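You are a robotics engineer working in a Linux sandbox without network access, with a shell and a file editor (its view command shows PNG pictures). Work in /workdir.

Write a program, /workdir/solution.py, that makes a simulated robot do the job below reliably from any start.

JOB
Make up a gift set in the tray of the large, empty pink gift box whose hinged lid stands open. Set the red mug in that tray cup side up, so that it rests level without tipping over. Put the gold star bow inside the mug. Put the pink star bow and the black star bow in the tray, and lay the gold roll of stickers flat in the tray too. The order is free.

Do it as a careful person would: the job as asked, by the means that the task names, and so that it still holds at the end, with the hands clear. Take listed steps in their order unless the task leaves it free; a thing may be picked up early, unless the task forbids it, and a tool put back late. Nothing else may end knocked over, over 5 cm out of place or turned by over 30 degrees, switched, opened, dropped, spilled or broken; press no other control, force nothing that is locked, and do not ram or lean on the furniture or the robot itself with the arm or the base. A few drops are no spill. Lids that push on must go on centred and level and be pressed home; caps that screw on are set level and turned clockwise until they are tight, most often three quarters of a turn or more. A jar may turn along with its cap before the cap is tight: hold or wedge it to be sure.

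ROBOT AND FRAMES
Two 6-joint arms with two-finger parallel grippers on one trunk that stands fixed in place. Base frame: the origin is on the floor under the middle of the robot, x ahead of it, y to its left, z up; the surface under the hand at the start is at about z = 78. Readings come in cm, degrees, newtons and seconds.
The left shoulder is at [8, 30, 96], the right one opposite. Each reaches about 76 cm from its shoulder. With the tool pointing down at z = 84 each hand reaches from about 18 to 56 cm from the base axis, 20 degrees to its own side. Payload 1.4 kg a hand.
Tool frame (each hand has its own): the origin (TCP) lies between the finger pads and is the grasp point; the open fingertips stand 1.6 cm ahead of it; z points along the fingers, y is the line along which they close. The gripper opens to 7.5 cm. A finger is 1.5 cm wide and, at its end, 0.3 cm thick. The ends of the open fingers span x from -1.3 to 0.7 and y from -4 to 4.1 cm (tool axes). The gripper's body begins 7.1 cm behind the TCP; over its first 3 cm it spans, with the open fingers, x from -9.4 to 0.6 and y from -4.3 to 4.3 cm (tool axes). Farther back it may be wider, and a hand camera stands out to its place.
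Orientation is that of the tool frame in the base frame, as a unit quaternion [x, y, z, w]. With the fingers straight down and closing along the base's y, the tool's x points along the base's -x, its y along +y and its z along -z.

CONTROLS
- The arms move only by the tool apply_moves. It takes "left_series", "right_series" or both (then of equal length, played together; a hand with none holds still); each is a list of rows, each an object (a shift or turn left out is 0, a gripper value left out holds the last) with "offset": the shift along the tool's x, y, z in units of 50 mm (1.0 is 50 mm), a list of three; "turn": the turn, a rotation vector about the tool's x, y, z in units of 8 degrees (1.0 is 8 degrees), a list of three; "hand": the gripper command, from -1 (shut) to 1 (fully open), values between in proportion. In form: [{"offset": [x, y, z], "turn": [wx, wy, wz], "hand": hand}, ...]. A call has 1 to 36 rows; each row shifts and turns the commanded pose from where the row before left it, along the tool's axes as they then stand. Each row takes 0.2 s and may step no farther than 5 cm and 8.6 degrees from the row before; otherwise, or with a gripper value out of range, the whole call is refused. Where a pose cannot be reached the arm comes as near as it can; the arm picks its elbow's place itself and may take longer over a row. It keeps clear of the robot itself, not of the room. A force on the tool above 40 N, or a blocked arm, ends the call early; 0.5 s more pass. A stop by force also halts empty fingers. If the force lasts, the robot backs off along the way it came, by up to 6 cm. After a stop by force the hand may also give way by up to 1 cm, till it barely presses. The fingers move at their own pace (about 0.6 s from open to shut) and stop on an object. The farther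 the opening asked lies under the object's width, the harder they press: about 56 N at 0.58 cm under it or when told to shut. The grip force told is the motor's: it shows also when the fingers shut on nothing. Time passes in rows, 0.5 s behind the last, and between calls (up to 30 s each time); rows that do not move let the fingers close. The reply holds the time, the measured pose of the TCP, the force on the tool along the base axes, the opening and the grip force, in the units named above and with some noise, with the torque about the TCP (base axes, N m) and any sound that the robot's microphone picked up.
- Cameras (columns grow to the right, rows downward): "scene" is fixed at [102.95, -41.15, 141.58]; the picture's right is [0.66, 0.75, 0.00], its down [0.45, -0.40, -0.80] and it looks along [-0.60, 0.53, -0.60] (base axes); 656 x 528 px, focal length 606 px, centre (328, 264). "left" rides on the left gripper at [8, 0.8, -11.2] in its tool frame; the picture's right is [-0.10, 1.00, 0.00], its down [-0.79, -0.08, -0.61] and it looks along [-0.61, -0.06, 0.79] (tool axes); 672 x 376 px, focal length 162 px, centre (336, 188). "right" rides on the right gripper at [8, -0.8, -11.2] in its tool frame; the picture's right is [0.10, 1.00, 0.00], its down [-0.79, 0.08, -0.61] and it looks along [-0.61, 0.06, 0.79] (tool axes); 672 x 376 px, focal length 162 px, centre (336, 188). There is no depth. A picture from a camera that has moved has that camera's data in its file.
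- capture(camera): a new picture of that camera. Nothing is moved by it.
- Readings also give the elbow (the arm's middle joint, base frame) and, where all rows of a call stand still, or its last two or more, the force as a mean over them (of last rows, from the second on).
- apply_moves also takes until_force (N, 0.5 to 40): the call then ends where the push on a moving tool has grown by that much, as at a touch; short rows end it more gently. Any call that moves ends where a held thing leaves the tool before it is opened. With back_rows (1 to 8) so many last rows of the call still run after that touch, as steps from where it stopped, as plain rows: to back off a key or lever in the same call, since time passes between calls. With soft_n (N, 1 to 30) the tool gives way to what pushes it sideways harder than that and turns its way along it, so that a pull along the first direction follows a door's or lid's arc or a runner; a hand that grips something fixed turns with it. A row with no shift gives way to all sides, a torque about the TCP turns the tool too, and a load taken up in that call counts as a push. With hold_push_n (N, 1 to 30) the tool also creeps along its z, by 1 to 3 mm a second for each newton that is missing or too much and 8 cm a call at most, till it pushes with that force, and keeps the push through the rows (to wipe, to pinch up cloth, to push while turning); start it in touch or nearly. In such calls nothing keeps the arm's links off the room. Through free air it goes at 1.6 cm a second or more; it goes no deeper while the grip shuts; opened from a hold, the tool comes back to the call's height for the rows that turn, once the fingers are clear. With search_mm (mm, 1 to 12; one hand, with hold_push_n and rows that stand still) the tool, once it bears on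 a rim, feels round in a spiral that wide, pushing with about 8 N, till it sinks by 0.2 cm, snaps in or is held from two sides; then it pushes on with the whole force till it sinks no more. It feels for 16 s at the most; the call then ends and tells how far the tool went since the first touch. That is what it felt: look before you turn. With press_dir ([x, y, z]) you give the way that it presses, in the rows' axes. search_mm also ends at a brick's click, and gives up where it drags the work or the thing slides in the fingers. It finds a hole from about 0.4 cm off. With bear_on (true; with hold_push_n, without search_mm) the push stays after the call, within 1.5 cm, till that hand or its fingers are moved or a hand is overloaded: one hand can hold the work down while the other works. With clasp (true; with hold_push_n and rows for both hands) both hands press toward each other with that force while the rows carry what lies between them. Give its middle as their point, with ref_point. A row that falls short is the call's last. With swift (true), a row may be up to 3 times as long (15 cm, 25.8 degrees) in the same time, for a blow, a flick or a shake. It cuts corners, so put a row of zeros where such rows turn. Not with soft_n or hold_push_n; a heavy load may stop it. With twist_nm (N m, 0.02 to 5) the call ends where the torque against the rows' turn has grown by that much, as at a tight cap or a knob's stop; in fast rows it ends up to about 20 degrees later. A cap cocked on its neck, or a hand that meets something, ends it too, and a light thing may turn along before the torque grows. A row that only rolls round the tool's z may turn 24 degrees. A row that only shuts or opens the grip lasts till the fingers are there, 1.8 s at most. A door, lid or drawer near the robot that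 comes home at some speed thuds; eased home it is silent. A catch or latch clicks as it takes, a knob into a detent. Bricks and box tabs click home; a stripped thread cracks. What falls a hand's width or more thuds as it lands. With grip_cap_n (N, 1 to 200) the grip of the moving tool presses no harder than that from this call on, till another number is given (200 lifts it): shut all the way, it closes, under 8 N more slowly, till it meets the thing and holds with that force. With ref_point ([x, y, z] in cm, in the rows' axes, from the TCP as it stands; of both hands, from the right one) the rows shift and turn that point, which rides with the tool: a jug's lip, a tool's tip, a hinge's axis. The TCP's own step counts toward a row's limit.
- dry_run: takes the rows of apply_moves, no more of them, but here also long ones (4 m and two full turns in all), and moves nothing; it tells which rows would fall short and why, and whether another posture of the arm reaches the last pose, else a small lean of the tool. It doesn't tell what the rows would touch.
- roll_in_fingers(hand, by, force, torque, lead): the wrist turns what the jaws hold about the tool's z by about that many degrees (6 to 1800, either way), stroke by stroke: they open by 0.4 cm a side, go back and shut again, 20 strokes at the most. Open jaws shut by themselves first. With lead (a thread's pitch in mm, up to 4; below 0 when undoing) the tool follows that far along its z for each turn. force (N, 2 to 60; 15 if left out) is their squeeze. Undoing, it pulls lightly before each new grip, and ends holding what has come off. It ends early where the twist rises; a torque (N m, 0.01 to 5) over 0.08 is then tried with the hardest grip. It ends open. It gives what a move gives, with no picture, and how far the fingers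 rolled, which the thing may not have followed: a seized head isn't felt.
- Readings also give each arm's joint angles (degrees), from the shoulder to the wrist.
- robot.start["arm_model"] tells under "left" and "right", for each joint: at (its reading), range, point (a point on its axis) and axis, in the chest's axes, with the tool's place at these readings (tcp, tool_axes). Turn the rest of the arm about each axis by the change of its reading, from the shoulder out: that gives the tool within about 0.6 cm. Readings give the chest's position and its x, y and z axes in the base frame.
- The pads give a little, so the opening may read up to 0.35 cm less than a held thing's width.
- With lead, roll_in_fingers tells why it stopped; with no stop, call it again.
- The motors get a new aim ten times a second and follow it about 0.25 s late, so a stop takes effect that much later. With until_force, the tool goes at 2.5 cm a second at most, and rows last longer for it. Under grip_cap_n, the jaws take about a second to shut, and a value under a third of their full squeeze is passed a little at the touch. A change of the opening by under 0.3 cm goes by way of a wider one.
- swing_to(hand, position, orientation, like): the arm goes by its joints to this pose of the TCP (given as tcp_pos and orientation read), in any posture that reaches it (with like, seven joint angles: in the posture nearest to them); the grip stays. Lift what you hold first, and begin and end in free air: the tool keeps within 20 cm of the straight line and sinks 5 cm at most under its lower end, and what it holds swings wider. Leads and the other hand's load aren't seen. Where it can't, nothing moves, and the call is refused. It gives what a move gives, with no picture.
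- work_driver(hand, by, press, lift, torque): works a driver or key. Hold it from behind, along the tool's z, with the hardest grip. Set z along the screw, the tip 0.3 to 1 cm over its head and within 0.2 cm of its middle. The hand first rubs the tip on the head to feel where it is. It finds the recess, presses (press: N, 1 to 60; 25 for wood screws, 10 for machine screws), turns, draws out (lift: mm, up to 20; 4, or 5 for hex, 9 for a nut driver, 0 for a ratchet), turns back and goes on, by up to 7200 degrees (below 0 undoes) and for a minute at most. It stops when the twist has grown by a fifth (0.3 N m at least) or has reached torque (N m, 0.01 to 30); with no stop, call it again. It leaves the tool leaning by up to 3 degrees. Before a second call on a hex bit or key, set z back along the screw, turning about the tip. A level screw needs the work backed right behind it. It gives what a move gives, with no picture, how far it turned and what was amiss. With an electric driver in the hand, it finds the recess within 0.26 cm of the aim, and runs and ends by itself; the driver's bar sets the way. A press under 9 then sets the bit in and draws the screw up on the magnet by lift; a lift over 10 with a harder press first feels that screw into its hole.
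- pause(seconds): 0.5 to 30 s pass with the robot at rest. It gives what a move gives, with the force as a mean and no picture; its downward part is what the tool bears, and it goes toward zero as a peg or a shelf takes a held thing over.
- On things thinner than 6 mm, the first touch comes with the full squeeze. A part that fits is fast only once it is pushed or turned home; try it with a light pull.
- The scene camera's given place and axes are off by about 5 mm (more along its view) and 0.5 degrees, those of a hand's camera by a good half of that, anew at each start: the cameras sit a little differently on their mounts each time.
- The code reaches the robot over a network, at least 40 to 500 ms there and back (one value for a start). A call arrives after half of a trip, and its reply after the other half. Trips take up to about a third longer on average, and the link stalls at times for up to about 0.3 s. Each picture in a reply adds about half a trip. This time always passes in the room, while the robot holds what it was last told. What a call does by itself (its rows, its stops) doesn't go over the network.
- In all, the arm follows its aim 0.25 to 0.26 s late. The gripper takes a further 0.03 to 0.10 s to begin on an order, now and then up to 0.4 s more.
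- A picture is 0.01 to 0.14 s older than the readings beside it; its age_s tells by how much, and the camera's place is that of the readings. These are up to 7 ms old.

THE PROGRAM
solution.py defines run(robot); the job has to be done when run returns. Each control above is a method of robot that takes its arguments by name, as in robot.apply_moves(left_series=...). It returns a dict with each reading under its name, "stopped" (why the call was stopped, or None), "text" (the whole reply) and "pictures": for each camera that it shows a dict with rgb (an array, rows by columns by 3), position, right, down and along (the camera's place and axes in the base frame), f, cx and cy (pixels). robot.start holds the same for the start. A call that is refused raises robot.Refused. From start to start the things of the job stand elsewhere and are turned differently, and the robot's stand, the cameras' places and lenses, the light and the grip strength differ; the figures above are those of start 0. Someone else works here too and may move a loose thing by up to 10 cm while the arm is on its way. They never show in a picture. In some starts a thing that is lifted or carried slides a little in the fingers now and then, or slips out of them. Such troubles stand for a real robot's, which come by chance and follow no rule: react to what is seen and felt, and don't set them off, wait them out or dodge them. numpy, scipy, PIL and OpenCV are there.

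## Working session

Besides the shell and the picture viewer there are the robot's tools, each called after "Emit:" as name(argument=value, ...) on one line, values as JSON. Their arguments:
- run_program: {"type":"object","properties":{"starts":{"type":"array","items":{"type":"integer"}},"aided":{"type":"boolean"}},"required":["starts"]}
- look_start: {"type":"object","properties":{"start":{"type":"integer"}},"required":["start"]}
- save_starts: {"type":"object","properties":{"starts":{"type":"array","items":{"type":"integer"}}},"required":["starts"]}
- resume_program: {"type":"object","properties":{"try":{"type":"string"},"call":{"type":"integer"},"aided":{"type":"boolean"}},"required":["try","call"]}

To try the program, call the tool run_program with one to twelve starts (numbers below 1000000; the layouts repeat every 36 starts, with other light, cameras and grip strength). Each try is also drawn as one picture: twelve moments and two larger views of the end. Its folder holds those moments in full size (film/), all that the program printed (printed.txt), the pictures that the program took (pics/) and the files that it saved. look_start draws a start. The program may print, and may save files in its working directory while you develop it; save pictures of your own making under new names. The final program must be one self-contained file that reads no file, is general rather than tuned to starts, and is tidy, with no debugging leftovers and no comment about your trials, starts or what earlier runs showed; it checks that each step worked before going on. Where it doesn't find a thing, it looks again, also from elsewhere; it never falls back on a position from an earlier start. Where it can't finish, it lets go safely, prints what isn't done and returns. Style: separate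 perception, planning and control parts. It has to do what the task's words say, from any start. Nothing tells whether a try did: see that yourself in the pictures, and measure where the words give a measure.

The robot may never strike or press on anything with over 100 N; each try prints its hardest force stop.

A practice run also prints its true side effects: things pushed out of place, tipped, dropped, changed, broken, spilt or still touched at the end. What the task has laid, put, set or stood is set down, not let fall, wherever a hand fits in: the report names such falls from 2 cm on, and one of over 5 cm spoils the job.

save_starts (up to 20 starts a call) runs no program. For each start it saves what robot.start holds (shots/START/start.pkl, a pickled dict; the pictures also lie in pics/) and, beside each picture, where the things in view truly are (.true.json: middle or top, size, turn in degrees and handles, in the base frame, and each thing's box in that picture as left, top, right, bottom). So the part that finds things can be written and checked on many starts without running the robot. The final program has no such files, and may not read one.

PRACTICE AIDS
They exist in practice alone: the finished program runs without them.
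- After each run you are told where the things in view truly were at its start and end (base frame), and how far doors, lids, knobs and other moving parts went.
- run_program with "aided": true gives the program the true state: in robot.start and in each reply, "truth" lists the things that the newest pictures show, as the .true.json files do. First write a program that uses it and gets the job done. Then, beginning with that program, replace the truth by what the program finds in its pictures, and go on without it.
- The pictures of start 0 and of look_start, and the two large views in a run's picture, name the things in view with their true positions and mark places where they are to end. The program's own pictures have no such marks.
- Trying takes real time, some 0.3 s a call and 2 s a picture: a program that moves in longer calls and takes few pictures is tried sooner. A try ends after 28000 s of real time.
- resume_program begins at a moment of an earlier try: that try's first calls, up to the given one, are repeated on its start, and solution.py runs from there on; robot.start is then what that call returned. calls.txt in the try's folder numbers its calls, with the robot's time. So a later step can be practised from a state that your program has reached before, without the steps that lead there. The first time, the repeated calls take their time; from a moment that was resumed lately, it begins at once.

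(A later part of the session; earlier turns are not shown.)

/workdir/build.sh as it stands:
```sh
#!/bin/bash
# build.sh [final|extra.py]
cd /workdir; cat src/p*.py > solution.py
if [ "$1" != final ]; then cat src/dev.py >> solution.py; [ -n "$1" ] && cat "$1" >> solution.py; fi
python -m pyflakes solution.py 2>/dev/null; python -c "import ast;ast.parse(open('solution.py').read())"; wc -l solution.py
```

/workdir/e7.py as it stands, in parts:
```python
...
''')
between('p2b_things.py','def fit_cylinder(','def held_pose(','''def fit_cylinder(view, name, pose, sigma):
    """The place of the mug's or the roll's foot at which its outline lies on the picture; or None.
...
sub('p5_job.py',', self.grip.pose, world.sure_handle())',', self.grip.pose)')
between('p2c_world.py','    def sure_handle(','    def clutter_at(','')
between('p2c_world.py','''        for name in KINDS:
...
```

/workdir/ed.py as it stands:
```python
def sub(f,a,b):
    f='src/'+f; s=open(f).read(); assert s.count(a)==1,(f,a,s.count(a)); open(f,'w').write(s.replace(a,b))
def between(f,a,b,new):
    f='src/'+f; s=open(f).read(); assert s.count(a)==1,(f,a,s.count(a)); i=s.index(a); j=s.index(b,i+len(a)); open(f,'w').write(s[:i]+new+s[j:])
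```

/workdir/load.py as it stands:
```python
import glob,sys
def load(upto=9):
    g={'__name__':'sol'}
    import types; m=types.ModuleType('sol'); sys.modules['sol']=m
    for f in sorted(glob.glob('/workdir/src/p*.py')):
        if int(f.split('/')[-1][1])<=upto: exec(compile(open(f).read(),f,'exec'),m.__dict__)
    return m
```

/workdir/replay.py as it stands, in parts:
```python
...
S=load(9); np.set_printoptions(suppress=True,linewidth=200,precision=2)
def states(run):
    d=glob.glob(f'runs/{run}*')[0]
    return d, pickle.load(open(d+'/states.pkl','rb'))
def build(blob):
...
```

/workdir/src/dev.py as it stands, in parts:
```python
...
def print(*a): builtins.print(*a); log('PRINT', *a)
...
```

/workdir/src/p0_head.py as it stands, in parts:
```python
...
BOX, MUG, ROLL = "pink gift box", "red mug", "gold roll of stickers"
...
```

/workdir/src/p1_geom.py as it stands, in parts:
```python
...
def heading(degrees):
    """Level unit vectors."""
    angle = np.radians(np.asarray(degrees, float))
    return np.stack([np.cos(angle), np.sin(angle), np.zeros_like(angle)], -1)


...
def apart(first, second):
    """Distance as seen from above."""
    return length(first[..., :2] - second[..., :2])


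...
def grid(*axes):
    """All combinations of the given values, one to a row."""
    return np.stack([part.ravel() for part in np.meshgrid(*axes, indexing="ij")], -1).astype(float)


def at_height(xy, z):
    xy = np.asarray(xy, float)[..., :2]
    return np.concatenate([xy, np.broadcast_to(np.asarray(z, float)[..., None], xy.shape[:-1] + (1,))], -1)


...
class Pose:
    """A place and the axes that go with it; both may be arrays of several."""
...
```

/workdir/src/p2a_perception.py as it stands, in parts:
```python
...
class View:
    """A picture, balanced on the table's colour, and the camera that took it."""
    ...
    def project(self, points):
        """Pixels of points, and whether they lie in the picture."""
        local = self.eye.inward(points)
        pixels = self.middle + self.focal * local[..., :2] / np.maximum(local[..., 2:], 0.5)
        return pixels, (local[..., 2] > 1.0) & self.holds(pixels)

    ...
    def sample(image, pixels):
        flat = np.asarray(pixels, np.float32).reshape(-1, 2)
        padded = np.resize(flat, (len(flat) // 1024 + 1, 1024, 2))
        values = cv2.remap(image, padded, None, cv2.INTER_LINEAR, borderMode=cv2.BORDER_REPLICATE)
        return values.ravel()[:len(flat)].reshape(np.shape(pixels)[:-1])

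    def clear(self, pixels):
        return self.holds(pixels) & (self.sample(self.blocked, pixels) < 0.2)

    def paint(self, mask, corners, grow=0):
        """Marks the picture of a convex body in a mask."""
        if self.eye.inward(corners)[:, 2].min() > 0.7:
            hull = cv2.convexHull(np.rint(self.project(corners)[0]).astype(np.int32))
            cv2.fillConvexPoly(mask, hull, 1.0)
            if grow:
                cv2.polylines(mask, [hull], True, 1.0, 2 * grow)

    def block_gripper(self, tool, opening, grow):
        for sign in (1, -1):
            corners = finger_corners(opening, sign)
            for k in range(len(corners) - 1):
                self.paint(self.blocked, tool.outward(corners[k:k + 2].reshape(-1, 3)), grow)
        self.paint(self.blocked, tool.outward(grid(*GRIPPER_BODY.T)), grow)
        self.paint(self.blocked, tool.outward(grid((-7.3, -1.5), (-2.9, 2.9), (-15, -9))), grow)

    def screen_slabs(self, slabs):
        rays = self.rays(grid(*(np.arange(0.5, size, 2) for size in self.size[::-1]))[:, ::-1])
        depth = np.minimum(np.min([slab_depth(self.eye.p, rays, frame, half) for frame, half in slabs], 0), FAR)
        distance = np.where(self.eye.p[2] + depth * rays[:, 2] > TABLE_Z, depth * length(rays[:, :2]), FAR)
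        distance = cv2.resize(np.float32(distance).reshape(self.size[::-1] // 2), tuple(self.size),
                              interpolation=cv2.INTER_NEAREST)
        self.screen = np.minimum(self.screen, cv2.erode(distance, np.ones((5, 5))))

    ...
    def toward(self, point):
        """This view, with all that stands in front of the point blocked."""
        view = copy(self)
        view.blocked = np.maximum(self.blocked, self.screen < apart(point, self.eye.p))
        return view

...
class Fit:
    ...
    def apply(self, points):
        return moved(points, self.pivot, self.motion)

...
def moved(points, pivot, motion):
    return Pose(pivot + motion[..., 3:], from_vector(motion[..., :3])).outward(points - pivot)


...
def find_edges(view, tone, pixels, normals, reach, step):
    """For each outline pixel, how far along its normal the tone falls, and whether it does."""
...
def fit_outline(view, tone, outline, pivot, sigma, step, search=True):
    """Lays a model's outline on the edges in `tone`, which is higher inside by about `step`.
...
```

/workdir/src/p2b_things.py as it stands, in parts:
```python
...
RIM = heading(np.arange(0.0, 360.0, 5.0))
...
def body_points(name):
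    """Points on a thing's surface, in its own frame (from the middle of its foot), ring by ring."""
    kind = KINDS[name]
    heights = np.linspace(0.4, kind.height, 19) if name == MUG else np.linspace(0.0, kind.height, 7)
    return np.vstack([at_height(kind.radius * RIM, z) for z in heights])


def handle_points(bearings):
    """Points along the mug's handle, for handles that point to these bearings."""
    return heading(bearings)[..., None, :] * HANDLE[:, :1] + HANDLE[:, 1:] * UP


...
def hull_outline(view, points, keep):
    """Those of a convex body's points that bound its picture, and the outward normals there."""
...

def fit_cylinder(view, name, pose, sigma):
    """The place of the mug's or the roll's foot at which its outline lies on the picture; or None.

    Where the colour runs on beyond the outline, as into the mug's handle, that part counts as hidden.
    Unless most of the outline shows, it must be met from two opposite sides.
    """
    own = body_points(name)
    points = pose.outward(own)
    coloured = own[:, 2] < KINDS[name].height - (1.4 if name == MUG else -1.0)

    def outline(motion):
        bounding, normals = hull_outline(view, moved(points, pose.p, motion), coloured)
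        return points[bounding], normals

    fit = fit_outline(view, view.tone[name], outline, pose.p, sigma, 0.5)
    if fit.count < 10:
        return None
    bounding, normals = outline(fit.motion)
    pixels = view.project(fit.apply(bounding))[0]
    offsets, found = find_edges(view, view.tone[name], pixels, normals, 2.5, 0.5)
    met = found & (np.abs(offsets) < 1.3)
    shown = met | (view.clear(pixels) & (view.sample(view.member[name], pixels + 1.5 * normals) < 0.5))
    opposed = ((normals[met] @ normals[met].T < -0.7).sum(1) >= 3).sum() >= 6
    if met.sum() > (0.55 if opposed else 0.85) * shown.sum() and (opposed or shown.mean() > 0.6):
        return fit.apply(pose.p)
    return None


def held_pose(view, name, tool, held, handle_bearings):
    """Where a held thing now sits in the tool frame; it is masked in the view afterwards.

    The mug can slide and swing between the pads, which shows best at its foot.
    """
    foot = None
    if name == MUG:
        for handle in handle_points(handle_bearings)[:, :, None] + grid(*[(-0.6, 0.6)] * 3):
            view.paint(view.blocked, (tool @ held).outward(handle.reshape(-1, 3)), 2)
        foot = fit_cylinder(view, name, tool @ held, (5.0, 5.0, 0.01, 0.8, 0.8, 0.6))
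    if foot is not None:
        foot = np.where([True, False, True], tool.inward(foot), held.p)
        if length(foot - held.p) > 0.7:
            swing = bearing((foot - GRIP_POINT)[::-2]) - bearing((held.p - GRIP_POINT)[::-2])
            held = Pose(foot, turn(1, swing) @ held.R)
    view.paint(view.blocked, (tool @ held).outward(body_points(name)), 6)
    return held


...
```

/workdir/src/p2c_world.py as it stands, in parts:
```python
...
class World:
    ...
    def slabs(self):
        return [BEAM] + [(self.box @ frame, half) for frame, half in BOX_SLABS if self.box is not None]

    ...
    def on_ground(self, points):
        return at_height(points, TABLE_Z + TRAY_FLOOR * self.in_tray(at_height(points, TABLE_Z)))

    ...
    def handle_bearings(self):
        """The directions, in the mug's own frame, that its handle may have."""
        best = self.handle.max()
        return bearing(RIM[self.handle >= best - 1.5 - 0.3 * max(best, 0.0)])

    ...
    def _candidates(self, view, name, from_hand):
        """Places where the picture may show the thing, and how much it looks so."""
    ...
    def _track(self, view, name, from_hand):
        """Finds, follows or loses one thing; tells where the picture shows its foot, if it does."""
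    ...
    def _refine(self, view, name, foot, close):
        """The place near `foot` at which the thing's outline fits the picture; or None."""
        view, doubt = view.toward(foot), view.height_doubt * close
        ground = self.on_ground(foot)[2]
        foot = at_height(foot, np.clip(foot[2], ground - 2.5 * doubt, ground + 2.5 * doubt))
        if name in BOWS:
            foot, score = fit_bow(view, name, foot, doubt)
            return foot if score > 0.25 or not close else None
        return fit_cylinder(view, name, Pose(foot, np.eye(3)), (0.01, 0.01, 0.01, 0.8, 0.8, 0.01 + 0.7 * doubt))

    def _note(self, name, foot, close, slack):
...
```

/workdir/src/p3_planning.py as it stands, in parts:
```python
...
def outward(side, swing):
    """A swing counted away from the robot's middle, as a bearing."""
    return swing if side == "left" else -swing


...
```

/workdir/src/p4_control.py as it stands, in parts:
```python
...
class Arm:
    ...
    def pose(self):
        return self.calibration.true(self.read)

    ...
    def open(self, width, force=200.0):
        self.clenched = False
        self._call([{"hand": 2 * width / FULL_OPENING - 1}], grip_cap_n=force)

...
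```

View /workdir/v/a.png

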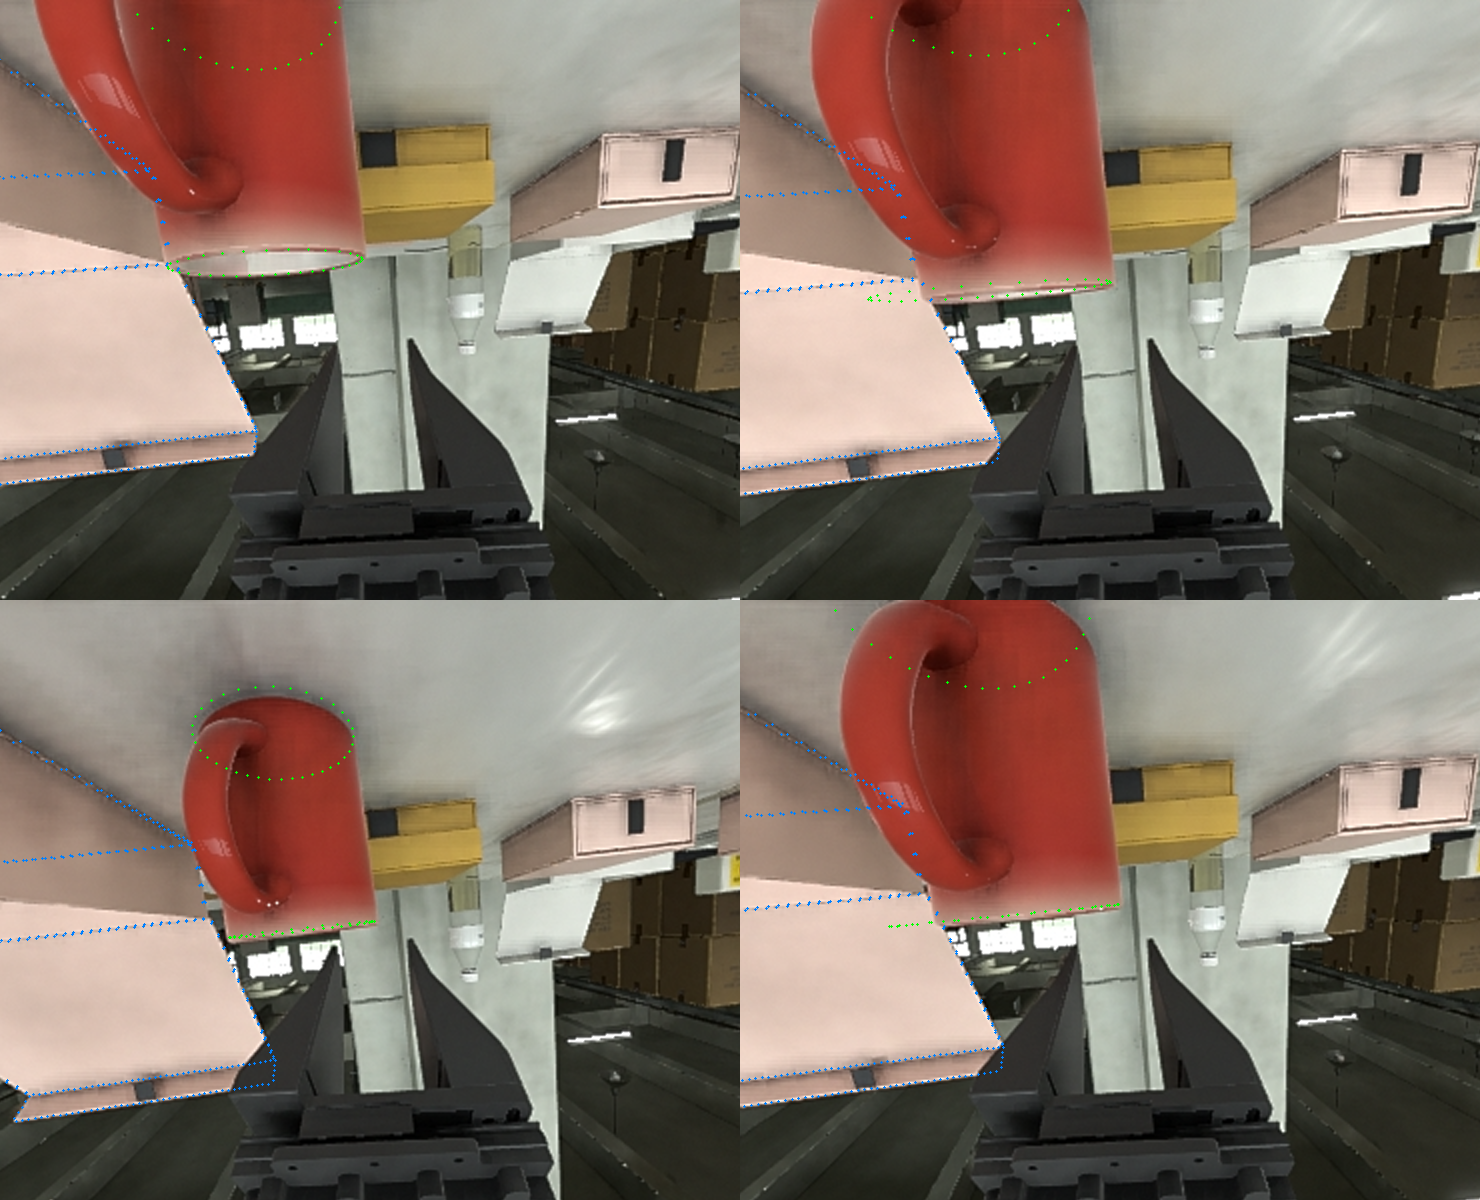

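```bash
cd /workdir && grep -n "def toward" -A22 src/p2a_perception.py && python3 - <<'EOF'
from ed import sub
sub('p2b_things.py','''def fit_cylinder(view, name, pose, sigma):
    """The place of the mug's or the roll's foot at which its outline lies on the picture; or None.

    Where the colour runs on beyond the outline, as into the mug's handle, that part counts as hidden.
    Unless most of the outline shows, it must be met from two opposite sides.
    """
    own = body_points(name)
''','''def fit_cylinder(view, name, pose, sigma, handle_bearings):
    """The place of the mug's or the roll's foot at which its outline lies on the picture; or None.

    The outline counts as hidden behind a handle whose bearing is known, and where the colour runs on beyond it.
    Unless most of the outline shows, it must be met from two opposite sides.
    """
    if name == MUG and len(handle_bearings) < len(RIM) / 8:
        view = copy(view)
        view.blocked = view.blocked.copy()
        for handle in handle_points(handle_bearings)[:, :, None] + grid(*[(-0.6, 0.6)] * 3):
            view.paint(view.blocked, pose.outward(handle.reshape(-1, 3)), 2)
    own = body_points(name)
''')
sub('p2b_things.py','''    foot = None
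    if name == MUG:
        for handle in handle_points(handle_bearings)[:, :, None] + grid(*[(-0.6, 0.6)] * 3):
            view.paint(view.blocked, (tool @ held).outward(handle.reshape(-1, 3)), 2)
        foot = fit_cylinder(view, name, tool @ held, (5.0, 5.0, 0.01, 0.8, 0.8, 0.6))
    if foot is not None:
''','''    sigma = (5.0, 5.0, 0.01, 0.8, 0.8, 0.6)
    foot = fit_cylinder(view, name, tool @ held, sigma, handle_bearings) if name == MUG else None
    if foot is not None:
''')
sub('p2c_world.py','''        return fit_cylinder(view, name, Pose(foot, np.eye(3)), (0.01, 0.01, 0.01, 0.8, 0.8, 0.01 + 0.7 * doubt))
''','''        known = name in self.things and close
        return fit_cylinder(view, name, Pose(foot, self.things[name].R if known else np.eye(3)),
                            (0.01, 0.01, 0.01, 0.8, 0.8, 0.01 + 0.7 * doubt), self.handle_bearings() if known else RIM)
''')
EOF
cat mugs.py | head -40; grep -n "def calibrate" -A40 src/*.py | cut -d- -f3- | head -60
```

```text
136:    def toward(self, point):
137-        """This view, with all that stands in front of the point blocked."""
138-        view = copy(self)
139-        view.blocked = np.maximum(self.blocked, self.screen < apart(point, self.eye.p))
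140-        return view
141-
142-    def block_arm(self, side, tool, opening):
143-        self.block_gripper(tool, opening, 6)
144-        shoulder, elbow, pitch, wrist = arm_points(side, inverse_kinematics(side, tool)[0])
145-        hand = gripper_spheres(opening)
146-        spheres = np.vstack([chain(shoulder, elbow, 5.0, 3), chain(elbow, pitch, 5.0, 3), chain(pitch, wrist, 7.0, 3),
147-                             np.column_stack([tool.outward(hand[:, :3]), hand[:, 3] + 0.1 * length(hand[:, :3])])])
148-        for sphere in spheres:
149-            self.paint(self.blocked, sphere[:3] + sphere[3] * BALL)
150-
151-
152-# ---- Fitting outlines ----------------------------------------------------------------
153-
154-@dataclass
155-class Fit:
156-    """A rigid motion that lays a model on its picture."""
157-    pivot: np.ndarray
158-    motion: np.ndarray          # rotation vector about the pivot, then shift
import re,glob,sys
for f in sorted(sum([glob.glob(f'runs/{p}*/log.txt') for p in sys.argv[1:]],[])):
    t=open(f).read()
    for b in re.split(r'\n(?=PICK)',t):
        if not b.startswith('PICK red mug'): continue
        L=b.split('\n'); ws=[float(m[1]) for l in L if (m:=re.search(r' w ([\d.]+) g ([\d.]+)',l)) and float(m[2])>20]
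        z=[re.search(r'at \[(.*?)\]',l)[1].split()[2] for l in L if (m:=re.search(r' w ([\d.]+) g ([\d.]+)',l)) and float(m[2])>20][:1]
        tl=re.findall(r'mug\[[^\]]*\]tilt(\d+)',b)
        print(f.split('/')[1],re.sub(r' +',' ',L[0][13:60]),'z',z,'w',ws[:1],ws[2:3],ws[-1:],'tilts',tl)
src/p2b_things.py:56:def calibrate(view, box, calibration, read):
    """Corrects the hand's pose by where its camera sees the box; tells whether that could be done."""
    tool = calibration.true(read)
    sigma = (1.0, 1.0, 1.0, 0.5, 0.5, 0.4) if calibration.known else (3.0, 3.0, 3.0, 1.0, 1.0, 0.6)
    fit = fit_box(view, box, tool.p, sigma)
    if fit.share < 0.65 or fit.count < 70:
        return False
    calibration.learn(read, fit.transform().inverse() @ tool)
    view.eye, view.height_doubt = calibration.true(read) @ calibration.mount, 0.25
    return True


# ---- Round things --------------------------------------------------------------------

RIM = heading(np.arange(0.0, 360.0, 5.0))
SIGHT_ANGLES = np.radians(np.arange(0.0, 360.0, 20.0))
RIBBON_SIZE = {GOLD_BOW: 0.955, PINK_BOW: 0.975, BLACK_BOW: 1.0}   # of a bow's patch of colour against its outline


def body_points(name):
    """Points on a thing's surface, in its own frame (from the middle of its foot), ring by ring."""
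    kind = KINDS[name]
    heights = np.linspace(0.4, kind.height, 19) if name == MUG else np.linspace(0.0, kind.height, 7)
    return np.vstack([at_height(kind.radius * RIM, z) for z in heights])


def handle_points(bearings):
    """Points along the mug's handle, for handles that point to these bearings."""
    return heading(bearings)[..., None, :] * HANDLE[:, :1] + HANDLE[:, 1:] * UP


def silhouettes(view, name, feet):
    """Pixels of the middles of things that stand on `feet`, and the ways from there to their outlines."""
    kind = KINDS[name]
    middles = feet + UP * kind.height / 2
    sight = unit(middles - view.eye.p)
    across = unit(np.cross(sight, UP))
    normals = (np.cos(SIGHT_ANGLES)[:, None] * np.cross(across, sight)[:, None]
               + np.sin(SIGHT_ANGLES)[:, None] * across[:, None])
    half = np.array([kind.radius, kind.radius, kind.height / 2])
    if name in BOWS:
```

```bash
cd /workdir && python3 - <<'EOF'
from ed import sub
sub('p2b_things.py','''def fit_cylinder(view, name, pose, sigma, handle_bearings):
    """The place of the mug's or the roll's foot at which its outline lies on the picture; or None.

    The outline counts as hidden behind a handle whose bearing is known, and where the colour runs on beyond it.
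    Unless most of the outline shows, it must be met from two opposite sides.
    """
    if name == MUG and len(handle_bearings) < len(RIM) / 8:
        view = copy(view)
        view.blocked = view.blocked.copy()
        for handle in handle_points(handle_bearings)[:, :, None] + grid(*[(-0.6, 0.6)] * 3):
            view.paint(view.blocked, pose.outward(handle.reshape(-1, 3)), 2)
    own = body_points(name)
''','''def without_handle(view, mug, bearings):
    """This view with the mug's handle blocked, if the bearings that it may have are few."""
    view = copy(view)
    view.blocked = view.blocked.copy()
    if len(bearings) < len(RIM) / 8:
        for handle in handle_points(bearings)[:, :, None] + grid(*[(-0.6, 0.6)] * 3):
            view.paint(view.blocked, mug.outward(handle.reshape(-1, 3)), 2)
    return view


def fit_cylinder(view, name, pose, sigma):
    """The place of the mug's or the roll's foot at which its outline lies on the picture; or None.

    Where the colour runs on beyond the outline, as into the mug's handle, that part counts as hidden.
    Unless most of the outline shows, it must be met from two opposite sides.
    """
    own = body_points(name)
''')
sub('p2b_things.py','''    sigma = (5.0, 5.0, 0.01, 0.8, 0.8, 0.6)
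    foot = fit_cylinder(view, name, tool @ held, sigma, handle_bearings) if name == MUG else None
    if foot is not None:
''','''    pose, sigma = tool @ held, (5.0, 5.0, 0.01, 0.8, 0.8, 0.6)
    foot = fit_cylinder(without_handle(view, pose, handle_bearings), name, pose, sigma) if name == MUG else None
    if foot is not None:
''')
sub('p2c_world.py','''        known = name in self.things and close
        return fit_cylinder(view, name, Pose(foot, self.things[name].R if known else np.eye(3)),
                            (0.01, 0.01, 0.01, 0.8, 0.8, 0.01 + 0.7 * doubt), self.handle_bearings() if known else RIM)
''','''        if name == MUG and close and name in self.things:
            view = without_handle(view, Pose(foot, self.things[name].R), self.handle_bearings())
        return fit_cylinder(view, name, Pose(foot, np.eye(3)), (0.01, 0.01, 0.01, 0.8, 0.8, 0.01 + 0.7 * doubt))
''')
EOF
./build.sh; cat > t_mug3.py <<'EOF'
from replay import *
import sys, glob
rows=[]; keep=S.without_handle
for d in sorted(glob.glob('runs/0[23]*_start*')):
    if d[5:8]<'028': continue
    try: st=pickle.load(open(d+'/states.pkl','rb'))
    except Exception: continue
    files=[f for f in sorted(glob.glob(f'{d}/pics/*.png'),key=lambda f:int(f.split('/')[-1].split('_')[0])) if '/000_' not in f]
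    for k,e in enumerate([e for e in st if e[0]>0]):
        n,side,b,a,T=e
        if side=='scene': continue
        W,A,g=build(b); W2,A2,g2=build(a)
        t=[t for t in T if t['name']=='mug']
        if S.MUG not in W.things or not t or t[0].get('tilt',0)>2: continue
        arm=A2[side]; eye=arm.pose@arm.calibration.mount
        if S.apart(eye.p,W.things[S.MUG].p)>22: continue
        t=t[0]; c=np.array(t.get('middle',t.get('pos'))); yaw=t.get('turn',t.get('yaw'))
        axis=c-1.9*S.heading(yaw)
        f=files[k]; pic=json.load(open(f[:-4]+'.json')); pic['rgb']=np.array(Image.open(f).convert('RGB'))
        out=[]
        for fn in (lambda v,m,b: v, keep):
            S.without_handle=fn
            W,_,_=build(b); W.box=W2.box
            if not out:
                v=S.View(pic); v.eye=eye; v.block_gripper(arm.pose,arm.opening,2); v.height_doubt=0.25
                if g2 is not None and W.held: v.paint(v.blocked,(arm.pose@g2).outward(S.body_points(W.held)),6)
                v.screen_slabs(W.slabs())
            before=S.apart(W.things[S.MUG].p,axis)
            foot=W._track(v,S.MUG,True)
            out+=[np.nan if foot is None else S.apart(foot,axis)]
        rows.append((d[5:],n,before,*out,len(W.handle_bearings())))
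R=np.array([r[2:5] for r in rows]); print(len(rows),'no fit',np.isnan(R).sum(0),'median',np.nanmedian(R,0))
for r in rows:
    if np.isnan(r[3])!=np.isnan(r[4]) or abs(r[3]-r[4])>0.5 or r[4]>2: print('%s n%d before %.1f old %.1f new %.1f h%d'%r)
EOF
python3 - <<'EOF'
import pickle
st=pickle.load(open('/workdir/runs/034_start291/states.pkl','rb')); print([t for t in st[3][4] if t['name']=='mug'])
EOF
```

```text
2235 solution.py
[{'name': 'mug', 'centre': [74.0, 13.6, 82.7], 'size': [11.6, 7.8, 9.5], 'yaw': -168.0, 'tilt': 0, 'foot_top_z': [78.0, 87.5], 'handles': [[68.7, 12.5, 83.5]]}]
```

```bash
cd /workdir && sed -i "s/c=np.array(t.get('middle',t.get('pos'))); yaw=t.get('turn',t.get('yaw'))/c=np.array(t['centre']); yaw=t['yaw']/" t_mug3.py && time python3 t_mug3.py
```

```text
381 no fit [ 0 46 87] median [0.98 1.01 1.04]
028_start106 n165 before 1.1 old 1.1 new nan h2
028_start142 n187 before 1.1 old 1.0 new nan h1
028_start146 n138 before 0.5 old 0.6 new nan h3
028_start147 n37 before 0.4 old 0.4 new nan h2
028_start147 n40 before 0.4 old 0.5 new nan h2
028_start147 n50 before 0.5 old 0.6 new nan h2
028_start147 n154 before 0.6 old 0.7 new nan h2
028_start184 n138 before 1.6 old 2.1 new 2.1 h3
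028_start184 n141 before 2.0 old 2.0 new 2.1 h4
028_start188 n111 before 1.4 old 1.0 new nan h3
028_start81 n169 before 1.5 old 2.0 new 2.0 h3
028_start81 n171 before 2.0 old 2.1 new 2.1 h4
029_start106 n190 before 1.3 old 1.1 new nan h2
029_start142 n160 before 5.7 old 1.0 new nan h4
029_start186 n204 before 1.4 old 1.1 new nan h3
029_start70 n133 before 1.6 old 1.9 new 2.0 h3
031_start219 n26 before 0.6 old 0.7 new nan h3
031_start219 n36 before 0.7 old 0.7 new nan h3
031_start219 n138 before 0.7 old 0.7 new nan h2
031_start220 n176 before 0.7 old nan new 1.0 h3
031_start231 n26 before 1.6 old 1.6 new nan h5
031_start237 n209 before 0.1 old 0.4 new nan h2
031_start246 n27 before 0.9 old 0.9 new nan h3
031_start246 n135 before 0.9 old 0.7 new nan h3
031_start246 n162 before 0.6 old 1.0 new nan h2
032_start200 n153 before 1.5 old 1.5 new nan h3
032_start203 n175 before 1.7 old 1.9 new nan h3
032_start250 n23 before 2.0 old 2.1 new 2.1 h3
032_start250 n34 before 2.1 old 2.1 new nan h4
032_start250 n172 before 1.5 old 2.0 new 2.0 h3
033_start202 n184 before 2.4 old 0.9 new nan h8
033_start263 n172 before 0.3 old 0.8 new nan h3
033_start266 n209 before 0.9 old 1.0 new nan h3
033_start267 n38 before 1.8 old 1.7 new nan h4
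033_start267 n134 before 2.4 old 1.8 new nan h2
033_start267 n169 before 2.0 old 2.3 new 2.2 h2
033_start267 n171 before 2.3 old 2.2 new 2.2 h2
033_start267 n202 before 2.4 old 2.3 new nan h2
033_start267 n207 before 2.3 old 2.1 new nan h2
033_start267 n209 before 2.1 old 2.2 new 2.2 h3
033_start267 n240 before 2.2 old 2.2 new 2.2 h3
033_start267 n245 before 2.2 old 2.0 new 2.0 h2
034_start260 n209 before 0.5 old nan new 0.6 h3
034_start267 n42 before 1.7 old 1.8 new nan h4
034_start267 n137 before 2.4 old 1.9 new nan h2
034_start267 n139 before 1.9 old 2.1 new nan h2
034_start291 n24 before 0.6 old 0.4 new nan h3
034_start291 n27 before 0.4 old 0.4 new nan h3
034_start291 n133 before 0.6 old 0.4 new nan h3
034_start291 n135 before 0.4 old 3.2 new nan h3
034_start291 n143 before 0.3 old 3.0 new nan h3
034_start291 n157 before 0.5 old 0.3 new nan h3
034_start291 n159 before 0.3 old 0.3 new nan h4
034_start291 n182 before 0.6 old 0.6 new nan h4
034_start309 n180 before 2.8 old 1.3 new 0.6 h3
034_start318 n36 before 0.6 old 0.5 new nan h3
034_start318 n175 before 1.1 old 0.5 new nan h3
034_start318 n182 before 0.5 old 0.1 new nan h2
real	2m42.986s
user	3m22.367s
sys	0m1.872s
```

```bash
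cd /workdir && cat > mkmugset.py <<'EOF'
from replay import *
import sys, glob
rows=[]
for d in sorted(glob.glob('runs/0[23]*_start*')):
    if d[5:8]<'028': continue
    try: st=pickle.load(open(d+'/states.pkl','rb'))
    except Exception: continue
    files=[f for f in sorted(glob.glob(f'{d}/pics/*.png'),key=lambda f:int(f.split('/')[-1].split('_')[0])) if '/000_' not in f]
    for k,e in enumerate([e for e in st if e[0]>0]):
        n,side,b,a,T=e
        if side=='scene': continue
        W,A,g=build(b); W2,A2,g2=build(a)
        t=[t for t in T if t['name']=='mug']
        if S.MUG not in W.things or not t or t[0].get('tilt',0)>2: continue
        arm=A2[side]; eye=arm.pose@arm.calibration.mount
        if S.apart(eye.p,W.things[S.MUG].p)>22: continue
        t=t[0]; axis=np.array(t['centre'])-1.9*S.heading(t['yaw'])
        rows.append((d[5:],n,side,files[k],b,a,axis))
pickle.dump(rows,open('mugset.pkl','wb'))
EOF
python3 mkmugset.py; cat > t_mug4.py <<'EOF'
from replay import *
import sys
from multiprocessing import Pool
def prep(row):
    name,n,side,f,b,a,axis=row
    W,A,g=build(b); W2,A2,g2=build(a); arm=A2[side]; W.box=W2.box
    pic=json.load(open(f[:-4]+'.json')); pic['rgb']=np.array(Image.open(f).convert('RGB'))
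    v=S.View(pic); v.eye=arm.pose@arm.calibration.mount; v.block_gripper(arm.pose,arm.opening,2); v.height_doubt=0.25
    if g2 is not None and W.held: v.paint(v.blocked,(arm.pose@g2).outward(S.body_points(W.held)),6)
    v.screen_slabs(W.slabs()); return W,v
def stats(view,fitview,pose,sigma,search=True):
    name=S.MUG; own=S.body_points(name); points=pose.outward(own); coloured=own[:,2]<9.5-1.4
    def outline(m):
        b,nn=S.hull_outline(view,S.moved(points,pose.p,m),coloured); return points[b],nn
    fit=S.fit_outline(fitview,view.tone[name],outline,pose.p,sigma,0.5,search)
    if fit.count<10: return pose.p,0,0,False,False
    b,normals=outline(fit.motion); pixels=view.project(fit.apply(b))[0]
    offsets,found=S.find_edges(view,view.tone[name],pixels,normals,2.5,0.5)
    met=found&(np.abs(offsets)<1.3)
    shown=met|(view.clear(pixels)&(view.sample(view.member[name],pixels+1.5*normals)<0.5))
    opposed=((normals[met]@normals[met].T<-0.7).sum(1)>=3).sum()>=6
    ok=met.sum()>(0.55 if opposed else 0.85)*shown.sum() and (opposed or shown.mean()>0.6)
    return fit.apply(pose.p),met.sum()/max(shown.sum(),1),shown.mean(),opposed,ok
def one(row):
    W,v=prep(row); m=W.things[S.MUG]; v=v.toward(m.p); sig=(.01,.01,.01,.8,.8,.185)
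    foot=S.at_height(m.p,np.clip(m.p[2],W.on_ground(m.p)[2]-.6,W.on_ground(m.p)[2]+.6))
    P=lambda p:S.Pose(p,np.eye(3))
    a=stats(v,v,P(foot),sig); mv=S.without_handle(v,S.Pose(foot,m.R),W.handle_bearings())
    b=stats(v,mv,P(foot),sig); c=stats(v,v,P(b[0]),sig,False)
    return row[0],row[1],S.apart(m.p,row[6]),[(S.apart(x[0],row[6]),S.apart(x[0],m.p),*x[1:]) for x in (a,b,c)]
if __name__=='__main__':
    rows=pickle.load(open('mugset.pkl','rb'))
    with Pool(2) as p: R=p.map(one,rows)
    pickle.dump(R,open('mugres.pkl','wb'))
    for k in range(3): print(k,sum(r[3][k][5] for r in R),len(R))
    for r in R:
        a,b,c=r[3]
        if (a[5] and a[1]>1.3) or a[5]!=c[5] or (c[5] and abs(a[0]-c[0])>.4):
            print(r[0],r[1],'%.1f'%r[2],*['| err %.1f mv %.1f sh %.2f %.2f o%d ok%d'%x for x in r[3]])
EOF
OMP_NUM_THREADS=1 OPENBLAS_NUM_THREADS=1 python3 t_mug4.py
```

```text
0 332 381
1 302 381
2 328 381
028_start146 138 0.5 | err 0.6 mv 0.5 sh 0.96 0.39 o1 ok1 | err 1.2 mv 0.8 sh 0.92 0.39 o0 ok0 | err 1.2 mv 0.8 sh 0.92 0.39 o0 ok0
028_start184 31 0.3 | err 1.6 mv 1.7 sh 0.87 0.92 o1 ok1 | err 1.6 mv 1.7 sh 0.88 0.92 o1 ok1 | err 1.5 mv 1.6 sh 0.92 0.91 o1 ok1
028_start188 140 1.1 | err 2.0 mv 1.9 sh 0.95 0.55 o1 ok1 | err 1.9 mv 1.9 sh 0.91 0.59 o1 ok1 | err 2.0 mv 1.9 sh 0.95 0.55 o1 ok1
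031_start237 171 2.1 | err 0.6 mv 2.7 sh 0.82 0.48 o1 ok1 | err 0.6 mv 2.7 sh 0.84 0.48 o1 ok1 | err 0.6 mv 2.7 sh 0.84 0.48 o1 ok1
033_start202 184 2.4 | err 0.9 mv 1.5 sh 0.98 0.56 o1 ok1 | err 2.4 mv 0.0 sh 0.00 0.00 o0 ok0 | err 2.4 mv 0.0 sh 0.00 0.00 o0 ok0
033_start262 143 2.8 | err 1.0 mv 1.8 sh 0.93 0.79 o1 ok1 | err 1.0 mv 1.8 sh 0.93 0.79 o1 ok1 | err 1.0 mv 1.8 sh 0.93 0.79 o1 ok1
033_start267 245 2.2 | err 2.0 mv 0.1 sh 0.85 0.54 o1 ok1 | err 3.1 mv 1.0 sh 0.87 0.41 o0 ok0 | err 3.3 mv 1.2 sh 0.82 0.42 o0 ok0
034_start262 137 2.6 | err 1.0 mv 1.5 sh 0.93 0.87 o1 ok1 | err 1.0 mv 1.5 sh 0.91 0.88 o1 ok1 | err 1.0 mv 1.5 sh 0.93 0.87 o1 ok1
034_start291 139 3.1 | err 0.3 mv 2.9 sh 0.94 0.81 o1 ok1 | err 0.7 mv 2.5 sh 0.77 0.75 o1 ok1 | err 0.3 mv 2.8 sh 0.93 0.76 o1 ok1
034_start305 24 2.9 | err 1.6 mv 1.6 sh 1.00 0.58 o1 ok1 | err 1.6 mv 1.6 sh 0.98 0.59 o1 ok1 | err 1.6 mv 1.6 sh 0.98 0.58 o1 ok1
034_start309 180 2.8 | err 1.3 mv 1.7 sh 0.73 0.56 o1 ok1 | err 2.9 mv 0.6 sh 0.69 0.42 o0 ok0 | err 2.9 mv 0.6 sh 0.69 0.42 o0 ok0
```

```bash
cd /workdir && cat > t_mug5.py <<'EOF'
from t_mug4 import *
def two(row):
    W,v=prep(row); m=W.things[S.MUG]; sig=(.01,.01,.01,.8,.8,.185); P=lambda p:S.Pose(p,np.eye(3))
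    feet,score=W._candidates(v,S.MUG,True)
    if not len(feet): return row[0],row[1],S.apart(m.p,row[6]),[]
    shift=S.apart(feet,m.p); near=score[shift<1.0].max() if (shift<1).any() else -1
    score=score+np.select([shift<S.SLACK,shift<12],[.3,-.2],-np.inf); out=[]
    for _ in range(3):
        if score.max()<.6: break
        f=feet[score.argmax()]; vv=v.toward(f)
        a=stats(vv,vv,P(f),sig); mv=S.without_handle(vv,S.Pose(f,m.R),W.handle_bearings())
        b=stats(vv,mv,P(f),sig); c=stats(vv,vv,P(b[0]),sig,False)
        if a[4] or c[4]: out.append(('near %.2f best %.2f'%(near,score.max()),[(S.apart(x[0],row[6]),S.apart(x[0],m.p),*x[1:]) for x in (a,b,c)]))
        score[S.apart(feet,f)<3]=0
    return row[0],row[1],S.apart(m.p,row[6]),out
if __name__=='__main__':
    rows=pickle.load(open('mugset.pkl','rb')); R=pickle.load(open('mugres.pkl','rb'))
    rows=[row for row,r in zip(rows,R) if not r[3][0][5]]
    with Pool(2) as p: Q=p.map(two,rows)
    print(len(Q))
    for r in Q:
        for s,o in r[3]: print(r[0],r[1],'%.1f'%r[2],s,*['| err %.1f mv %.1f sh %.2f %.2f o%d ok%d'%x for x in o])
    print([(r[0],r[1],round(r[2],1)) for r in Q if not r[3] and r[2]>1.5])
EOF
OMP_NUM_THREADS=1 OPENBLAS_NUM_THREADS=1 python3 t_mug5.py
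```

```text
49
029_start142 160 5.7 near -1.00 best 0.66 | err 1.0 mv 4.9 sh 0.92 0.17 o1 ok1 | err 3.2 mv 2.6 sh 0.00 0.00 o0 ok0 | err 3.2 mv 2.6 sh 0.00 0.00 o0 ok0
031_start220 176 0.7 near 0.72 best 1.11 | err 1.0 mv 0.3 sh 0.54 0.83 o1 ok0 | err 1.0 mv 0.3 sh 0.56 0.83 o1 ok1 | err 1.0 mv 0.4 sh 0.57 0.83 o1 ok1
031_start220 176 0.7 near 0.72 best 0.80 | err 1.0 mv 0.3 sh 0.54 0.83 o1 ok0 | err 1.1 mv 0.4 sh 0.58 0.83 o1 ok1 | err 1.1 mv 0.4 sh 0.56 0.82 o1 ok1
031_start220 176 0.7 near 0.72 best 0.69 | err 1.0 mv 0.3 sh 0.53 0.84 o1 ok0 | err 1.0 mv 0.3 sh 0.52 0.84 o1 ok0 | err 1.0 mv 0.3 sh 0.60 0.83 o1 ok1
034_start291 135 0.4 near 1.00 best 0.95 | err 3.2 mv 2.9 sh 0.55 0.45 o1 ok1 | err 3.9 mv 3.6 sh 0.36 0.44 o0 ok0 | err 3.9 mv 3.6 sh 0.36 0.44 o0 ok0
034_start291 143 0.3 near 1.00 best 1.30 | err 0.9 mv 0.6 sh 0.83 0.61 o0 ok0 | err 0.4 mv 0.1 sh 0.95 0.47 o1 ok1 | err 0.8 mv 0.5 sh 0.89 0.61 o1 ok1
034_start291 143 0.3 near 1.00 best 1.12 | err 3.0 mv 2.8 sh 0.57 0.50 o1 ok1 | err 0.7 mv 0.4 sh 0.89 0.58 o0 ok0 | err 0.9 mv 0.7 sh 0.78 0.61 o0 ok0
[('029_start142', 158, np.float64(5.7)), ('029_start142', 193, np.float64(1.9)), ('029_start142', 197, np.float64(1.9)), ('029_start70', 163, np.float64(2.1)), ('031_start225', 207, np.float64(1.8)), ('031_start231', 155, np.float64(1.9)), ('032_start203', 201, np.float64(1.8)), ('033_start202', 213, np.float64(1.6)), ('033_start203', 208, np.float64(2.1)), ('034_start267', 166, np.float64(2.1)), ('034_start305', 200, np.float64(1.8))]
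```

```bash
cd /workdir && python3 - <<'EOF'
import pickle, numpy as np
R=pickle.load(open('mugres.pkl','rb'))
ok=[(r[3][0][2],r[0],r[1],r[2],r[3][0][0],r[3][0][1]) for r in R if r[3][0][5]]
ok.sort()
for o in ok[:22]: print('%.2f %s %d before %.1f err %.1f mv %.1f'%o)
EOF
```

```text
0.57 033_start263 172 before 0.3 err 0.8 mv 0.5
0.69 028_start186 250 before 1.5 err 1.1 mv 0.4
0.70 029_start70 170 before 2.1 err 1.7 mv 0.3
0.70 029_start186 204 before 1.4 err 1.1 mv 0.3
0.71 028_start184 169 before 0.9 err 1.0 mv 0.2
0.73 034_start309 180 before 2.8 err 1.3 mv 1.7
0.74 033_start264 30 before 1.0 err 1.0 mv 0.0
0.74 028_start81 237 before 1.9 err 1.6 mv 0.2
0.74 028_start146 167 before 0.8 err 0.3 mv 0.4
0.75 033_start264 134 before 1.0 err 1.0 mv 0.1
0.76 032_start142 142 before 0.6 err 1.0 mv 0.4
0.77 028_start142 161 before 1.0 err 0.9 mv 0.1
0.77 032_start142 145 before 1.0 err 0.9 mv 0.4
0.77 032_start203 42 before 1.7 err 1.7 mv 0.2
0.77 033_start267 164 before 1.9 err 2.0 mv 0.1
0.78 032_start201 40 before 1.0 err 0.9 mv 0.0
0.79 033_start264 136 before 1.0 err 1.0 mv 0.0
0.80 028_start186 35 before 1.2 err 1.2 mv 0.0
0.80 031_start237 180 before 0.1 err 0.1 mv 0.1
0.80 033_start262 24 before 0.7 err 0.9 mv 0.2
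0.81 028_start147 40 before 0.4 err 0.5 mv 0.1
0.81 034_start262 24 before 0.6 err 1.0 mv 0.4
```

```bash
cd /workdir && python3 - <<'EOF'
from ed import sub
sub('p2b_things.py','''def without_handle(view, mug, bearings):
    """This view with the mug's handle blocked, if the bearings that it may have are few."""
    view = copy(view)
    view.blocked = view.blocked.copy()
    if len(bearings) < len(RIM) / 8:
        for handle in handle_points(bearings)[:, :, None] + grid(*[(-0.6, 0.6)] * 3):
            view.paint(view.blocked, mug.outward(handle.reshape(-1, 3)), 2)
    return view


def fit_cylinder(view, name, pose, sigma):
''','''def fit_cylinder(view, name, pose, sigma, least_share=0.55):
''')
sub('p2b_things.py','(0.55 if opposed else 0.85)','(least_share if opposed else 0.85)')
sub('p2b_things.py','''    pose, sigma = tool @ held, (5.0, 5.0, 0.01, 0.8, 0.8, 0.6)
    foot = fit_cylinder(without_handle(view, pose, handle_bearings), name, pose, sigma) if name == MUG else None
    if foot is not None:
''','''    foot = None
    if name == MUG:
        for handle in handle_points(handle_bearings)[:, :, None] + grid(*[(-0.6, 0.6)] * 3):
            view.paint(view.blocked, (tool @ held).outward(handle.reshape(-1, 3)), 2)
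        foot = fit_cylinder(view, name, tool @ held, (5.0, 5.0, 0.01, 0.8, 0.8, 0.6))
    if foot is not None:
''')
sub('p2c_world.py','''        if name == MUG and close and name in self.things:
            view = without_handle(view, Pose(foot, self.things[name].R), self.handle_bearings())
        return fit_cylinder(view, name, Pose(foot, np.eye(3)), (0.01, 0.01, 0.01, 0.8, 0.8, 0.01 + 0.7 * doubt))
''','''        sigma = (0.01, 0.01, 0.01, 0.8, 0.8, 0.01 + 0.7 * doubt)
        return fit_cylinder(view, name, Pose(foot, np.eye(3)), sigma, 0.66 if name == MUG and close else 0.55)
''')
EOF
./build.sh; python3 t_held3.py | tail -1; diff -r src_bak8 src
```

```text
2227 solution.py
rms [2.42 4.19 1.22]
diff -r src_bak8/p2b_things.py src/p2b_things.py
176c176
< def fit_cylinder(view, name, pose, sigma):
---
> def fit_cylinder(view, name, pose, sigma, least_share=0.55):
199c199
<     if met.sum() > (0.55 if opposed else 0.85) * shown.sum() and (opposed or shown.mean() > 0.6):
---
>     if met.sum() > (least_share if opposed else 0.85) * shown.sum() and (opposed or shown.mean() > 0.6):
204c204
< def held_pose(view, name, tool, held):
---
> def held_pose(view, name, tool, held, handle_bearings):
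209c209,213
<     foot = fit_cylinder(view, name, tool @ held, (5.0, 5.0, 0.01, 0.8, 0.8, 0.6)) if name == MUG else None
---
>     foot = None
>     if name == MUG:
>         for handle in handle_points(handle_bearings)[:, :, None] + grid(*[(-0.6, 0.6)] * 3):
>             view.paint(view.blocked, (tool @ held).outward(handle.reshape(-1, 3)), 2)
>         foot = fit_cylinder(view, name, tool @ held, (5.0, 5.0, 0.01, 0.8, 0.8, 0.6))
diff -r src_bak8/p2c_world.py src/p2c_world.py
235c235,236
<         return fit_cylinder(view, name, Pose(foot, np.eye(3)), (0.01, 0.01, 0.01, 0.8, 0.8, 0.01 + 0.7 * doubt))
---
>         sigma = (0.01, 0.01, 0.01, 0.8, 0.8, 0.01 + 0.7 * doubt)
>         return fit_cylinder(view, name, Pose(foot, np.eye(3)), sigma, 0.66 if name == MUG and close else 0.55)
diff -r src_bak8/p3_planning.py src/p3_planning.py
291c291
<         return world.things[MUG].outward(UP * KINDS[MUG].height)[None]
---
>         return world.things[MUG].outward(UP * (KINDS[MUG].height + 0.5))[None]
diff -r src_bak8/p4_control.py src/p4_control.py
92c92
<     def open(self, width):
---
>     def open(self, width, force=200.0):
94c94
<         self._call([{"hand": 2 * width / FULL_OPENING - 1}], grip_cap_n=200)
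---
>         self._call([{"hand": 2 * width / FULL_OPENING - 1}], grip_cap_n=force)
diff -r src_bak8/p5_job.py src/p5_job.py
94c94
<             self.grip.pose = held_pose(view, self.grip.name, arm.pose, self.grip.pose)
---
>             self.grip.pose = held_pose(view, self.grip.name, arm.pose, self.grip.pose, world.handle_bearings())
283a284,285
>         if goal == MUG:
>             self.narrow_fingers(arm, name)
284a287,293
> 
>     @staticmethod
>     def narrow_fingers(arm, name):
>         """Keeps the fingers from jamming in the mug's mouth, unless what they let go is still between them."""
>         arm.open(KINDS[name].radius, HANDLING[name].force)
>         if arm.opening > HANDLING[name].widths[0]:
>             arm.open(HANDLING[name].release)
```

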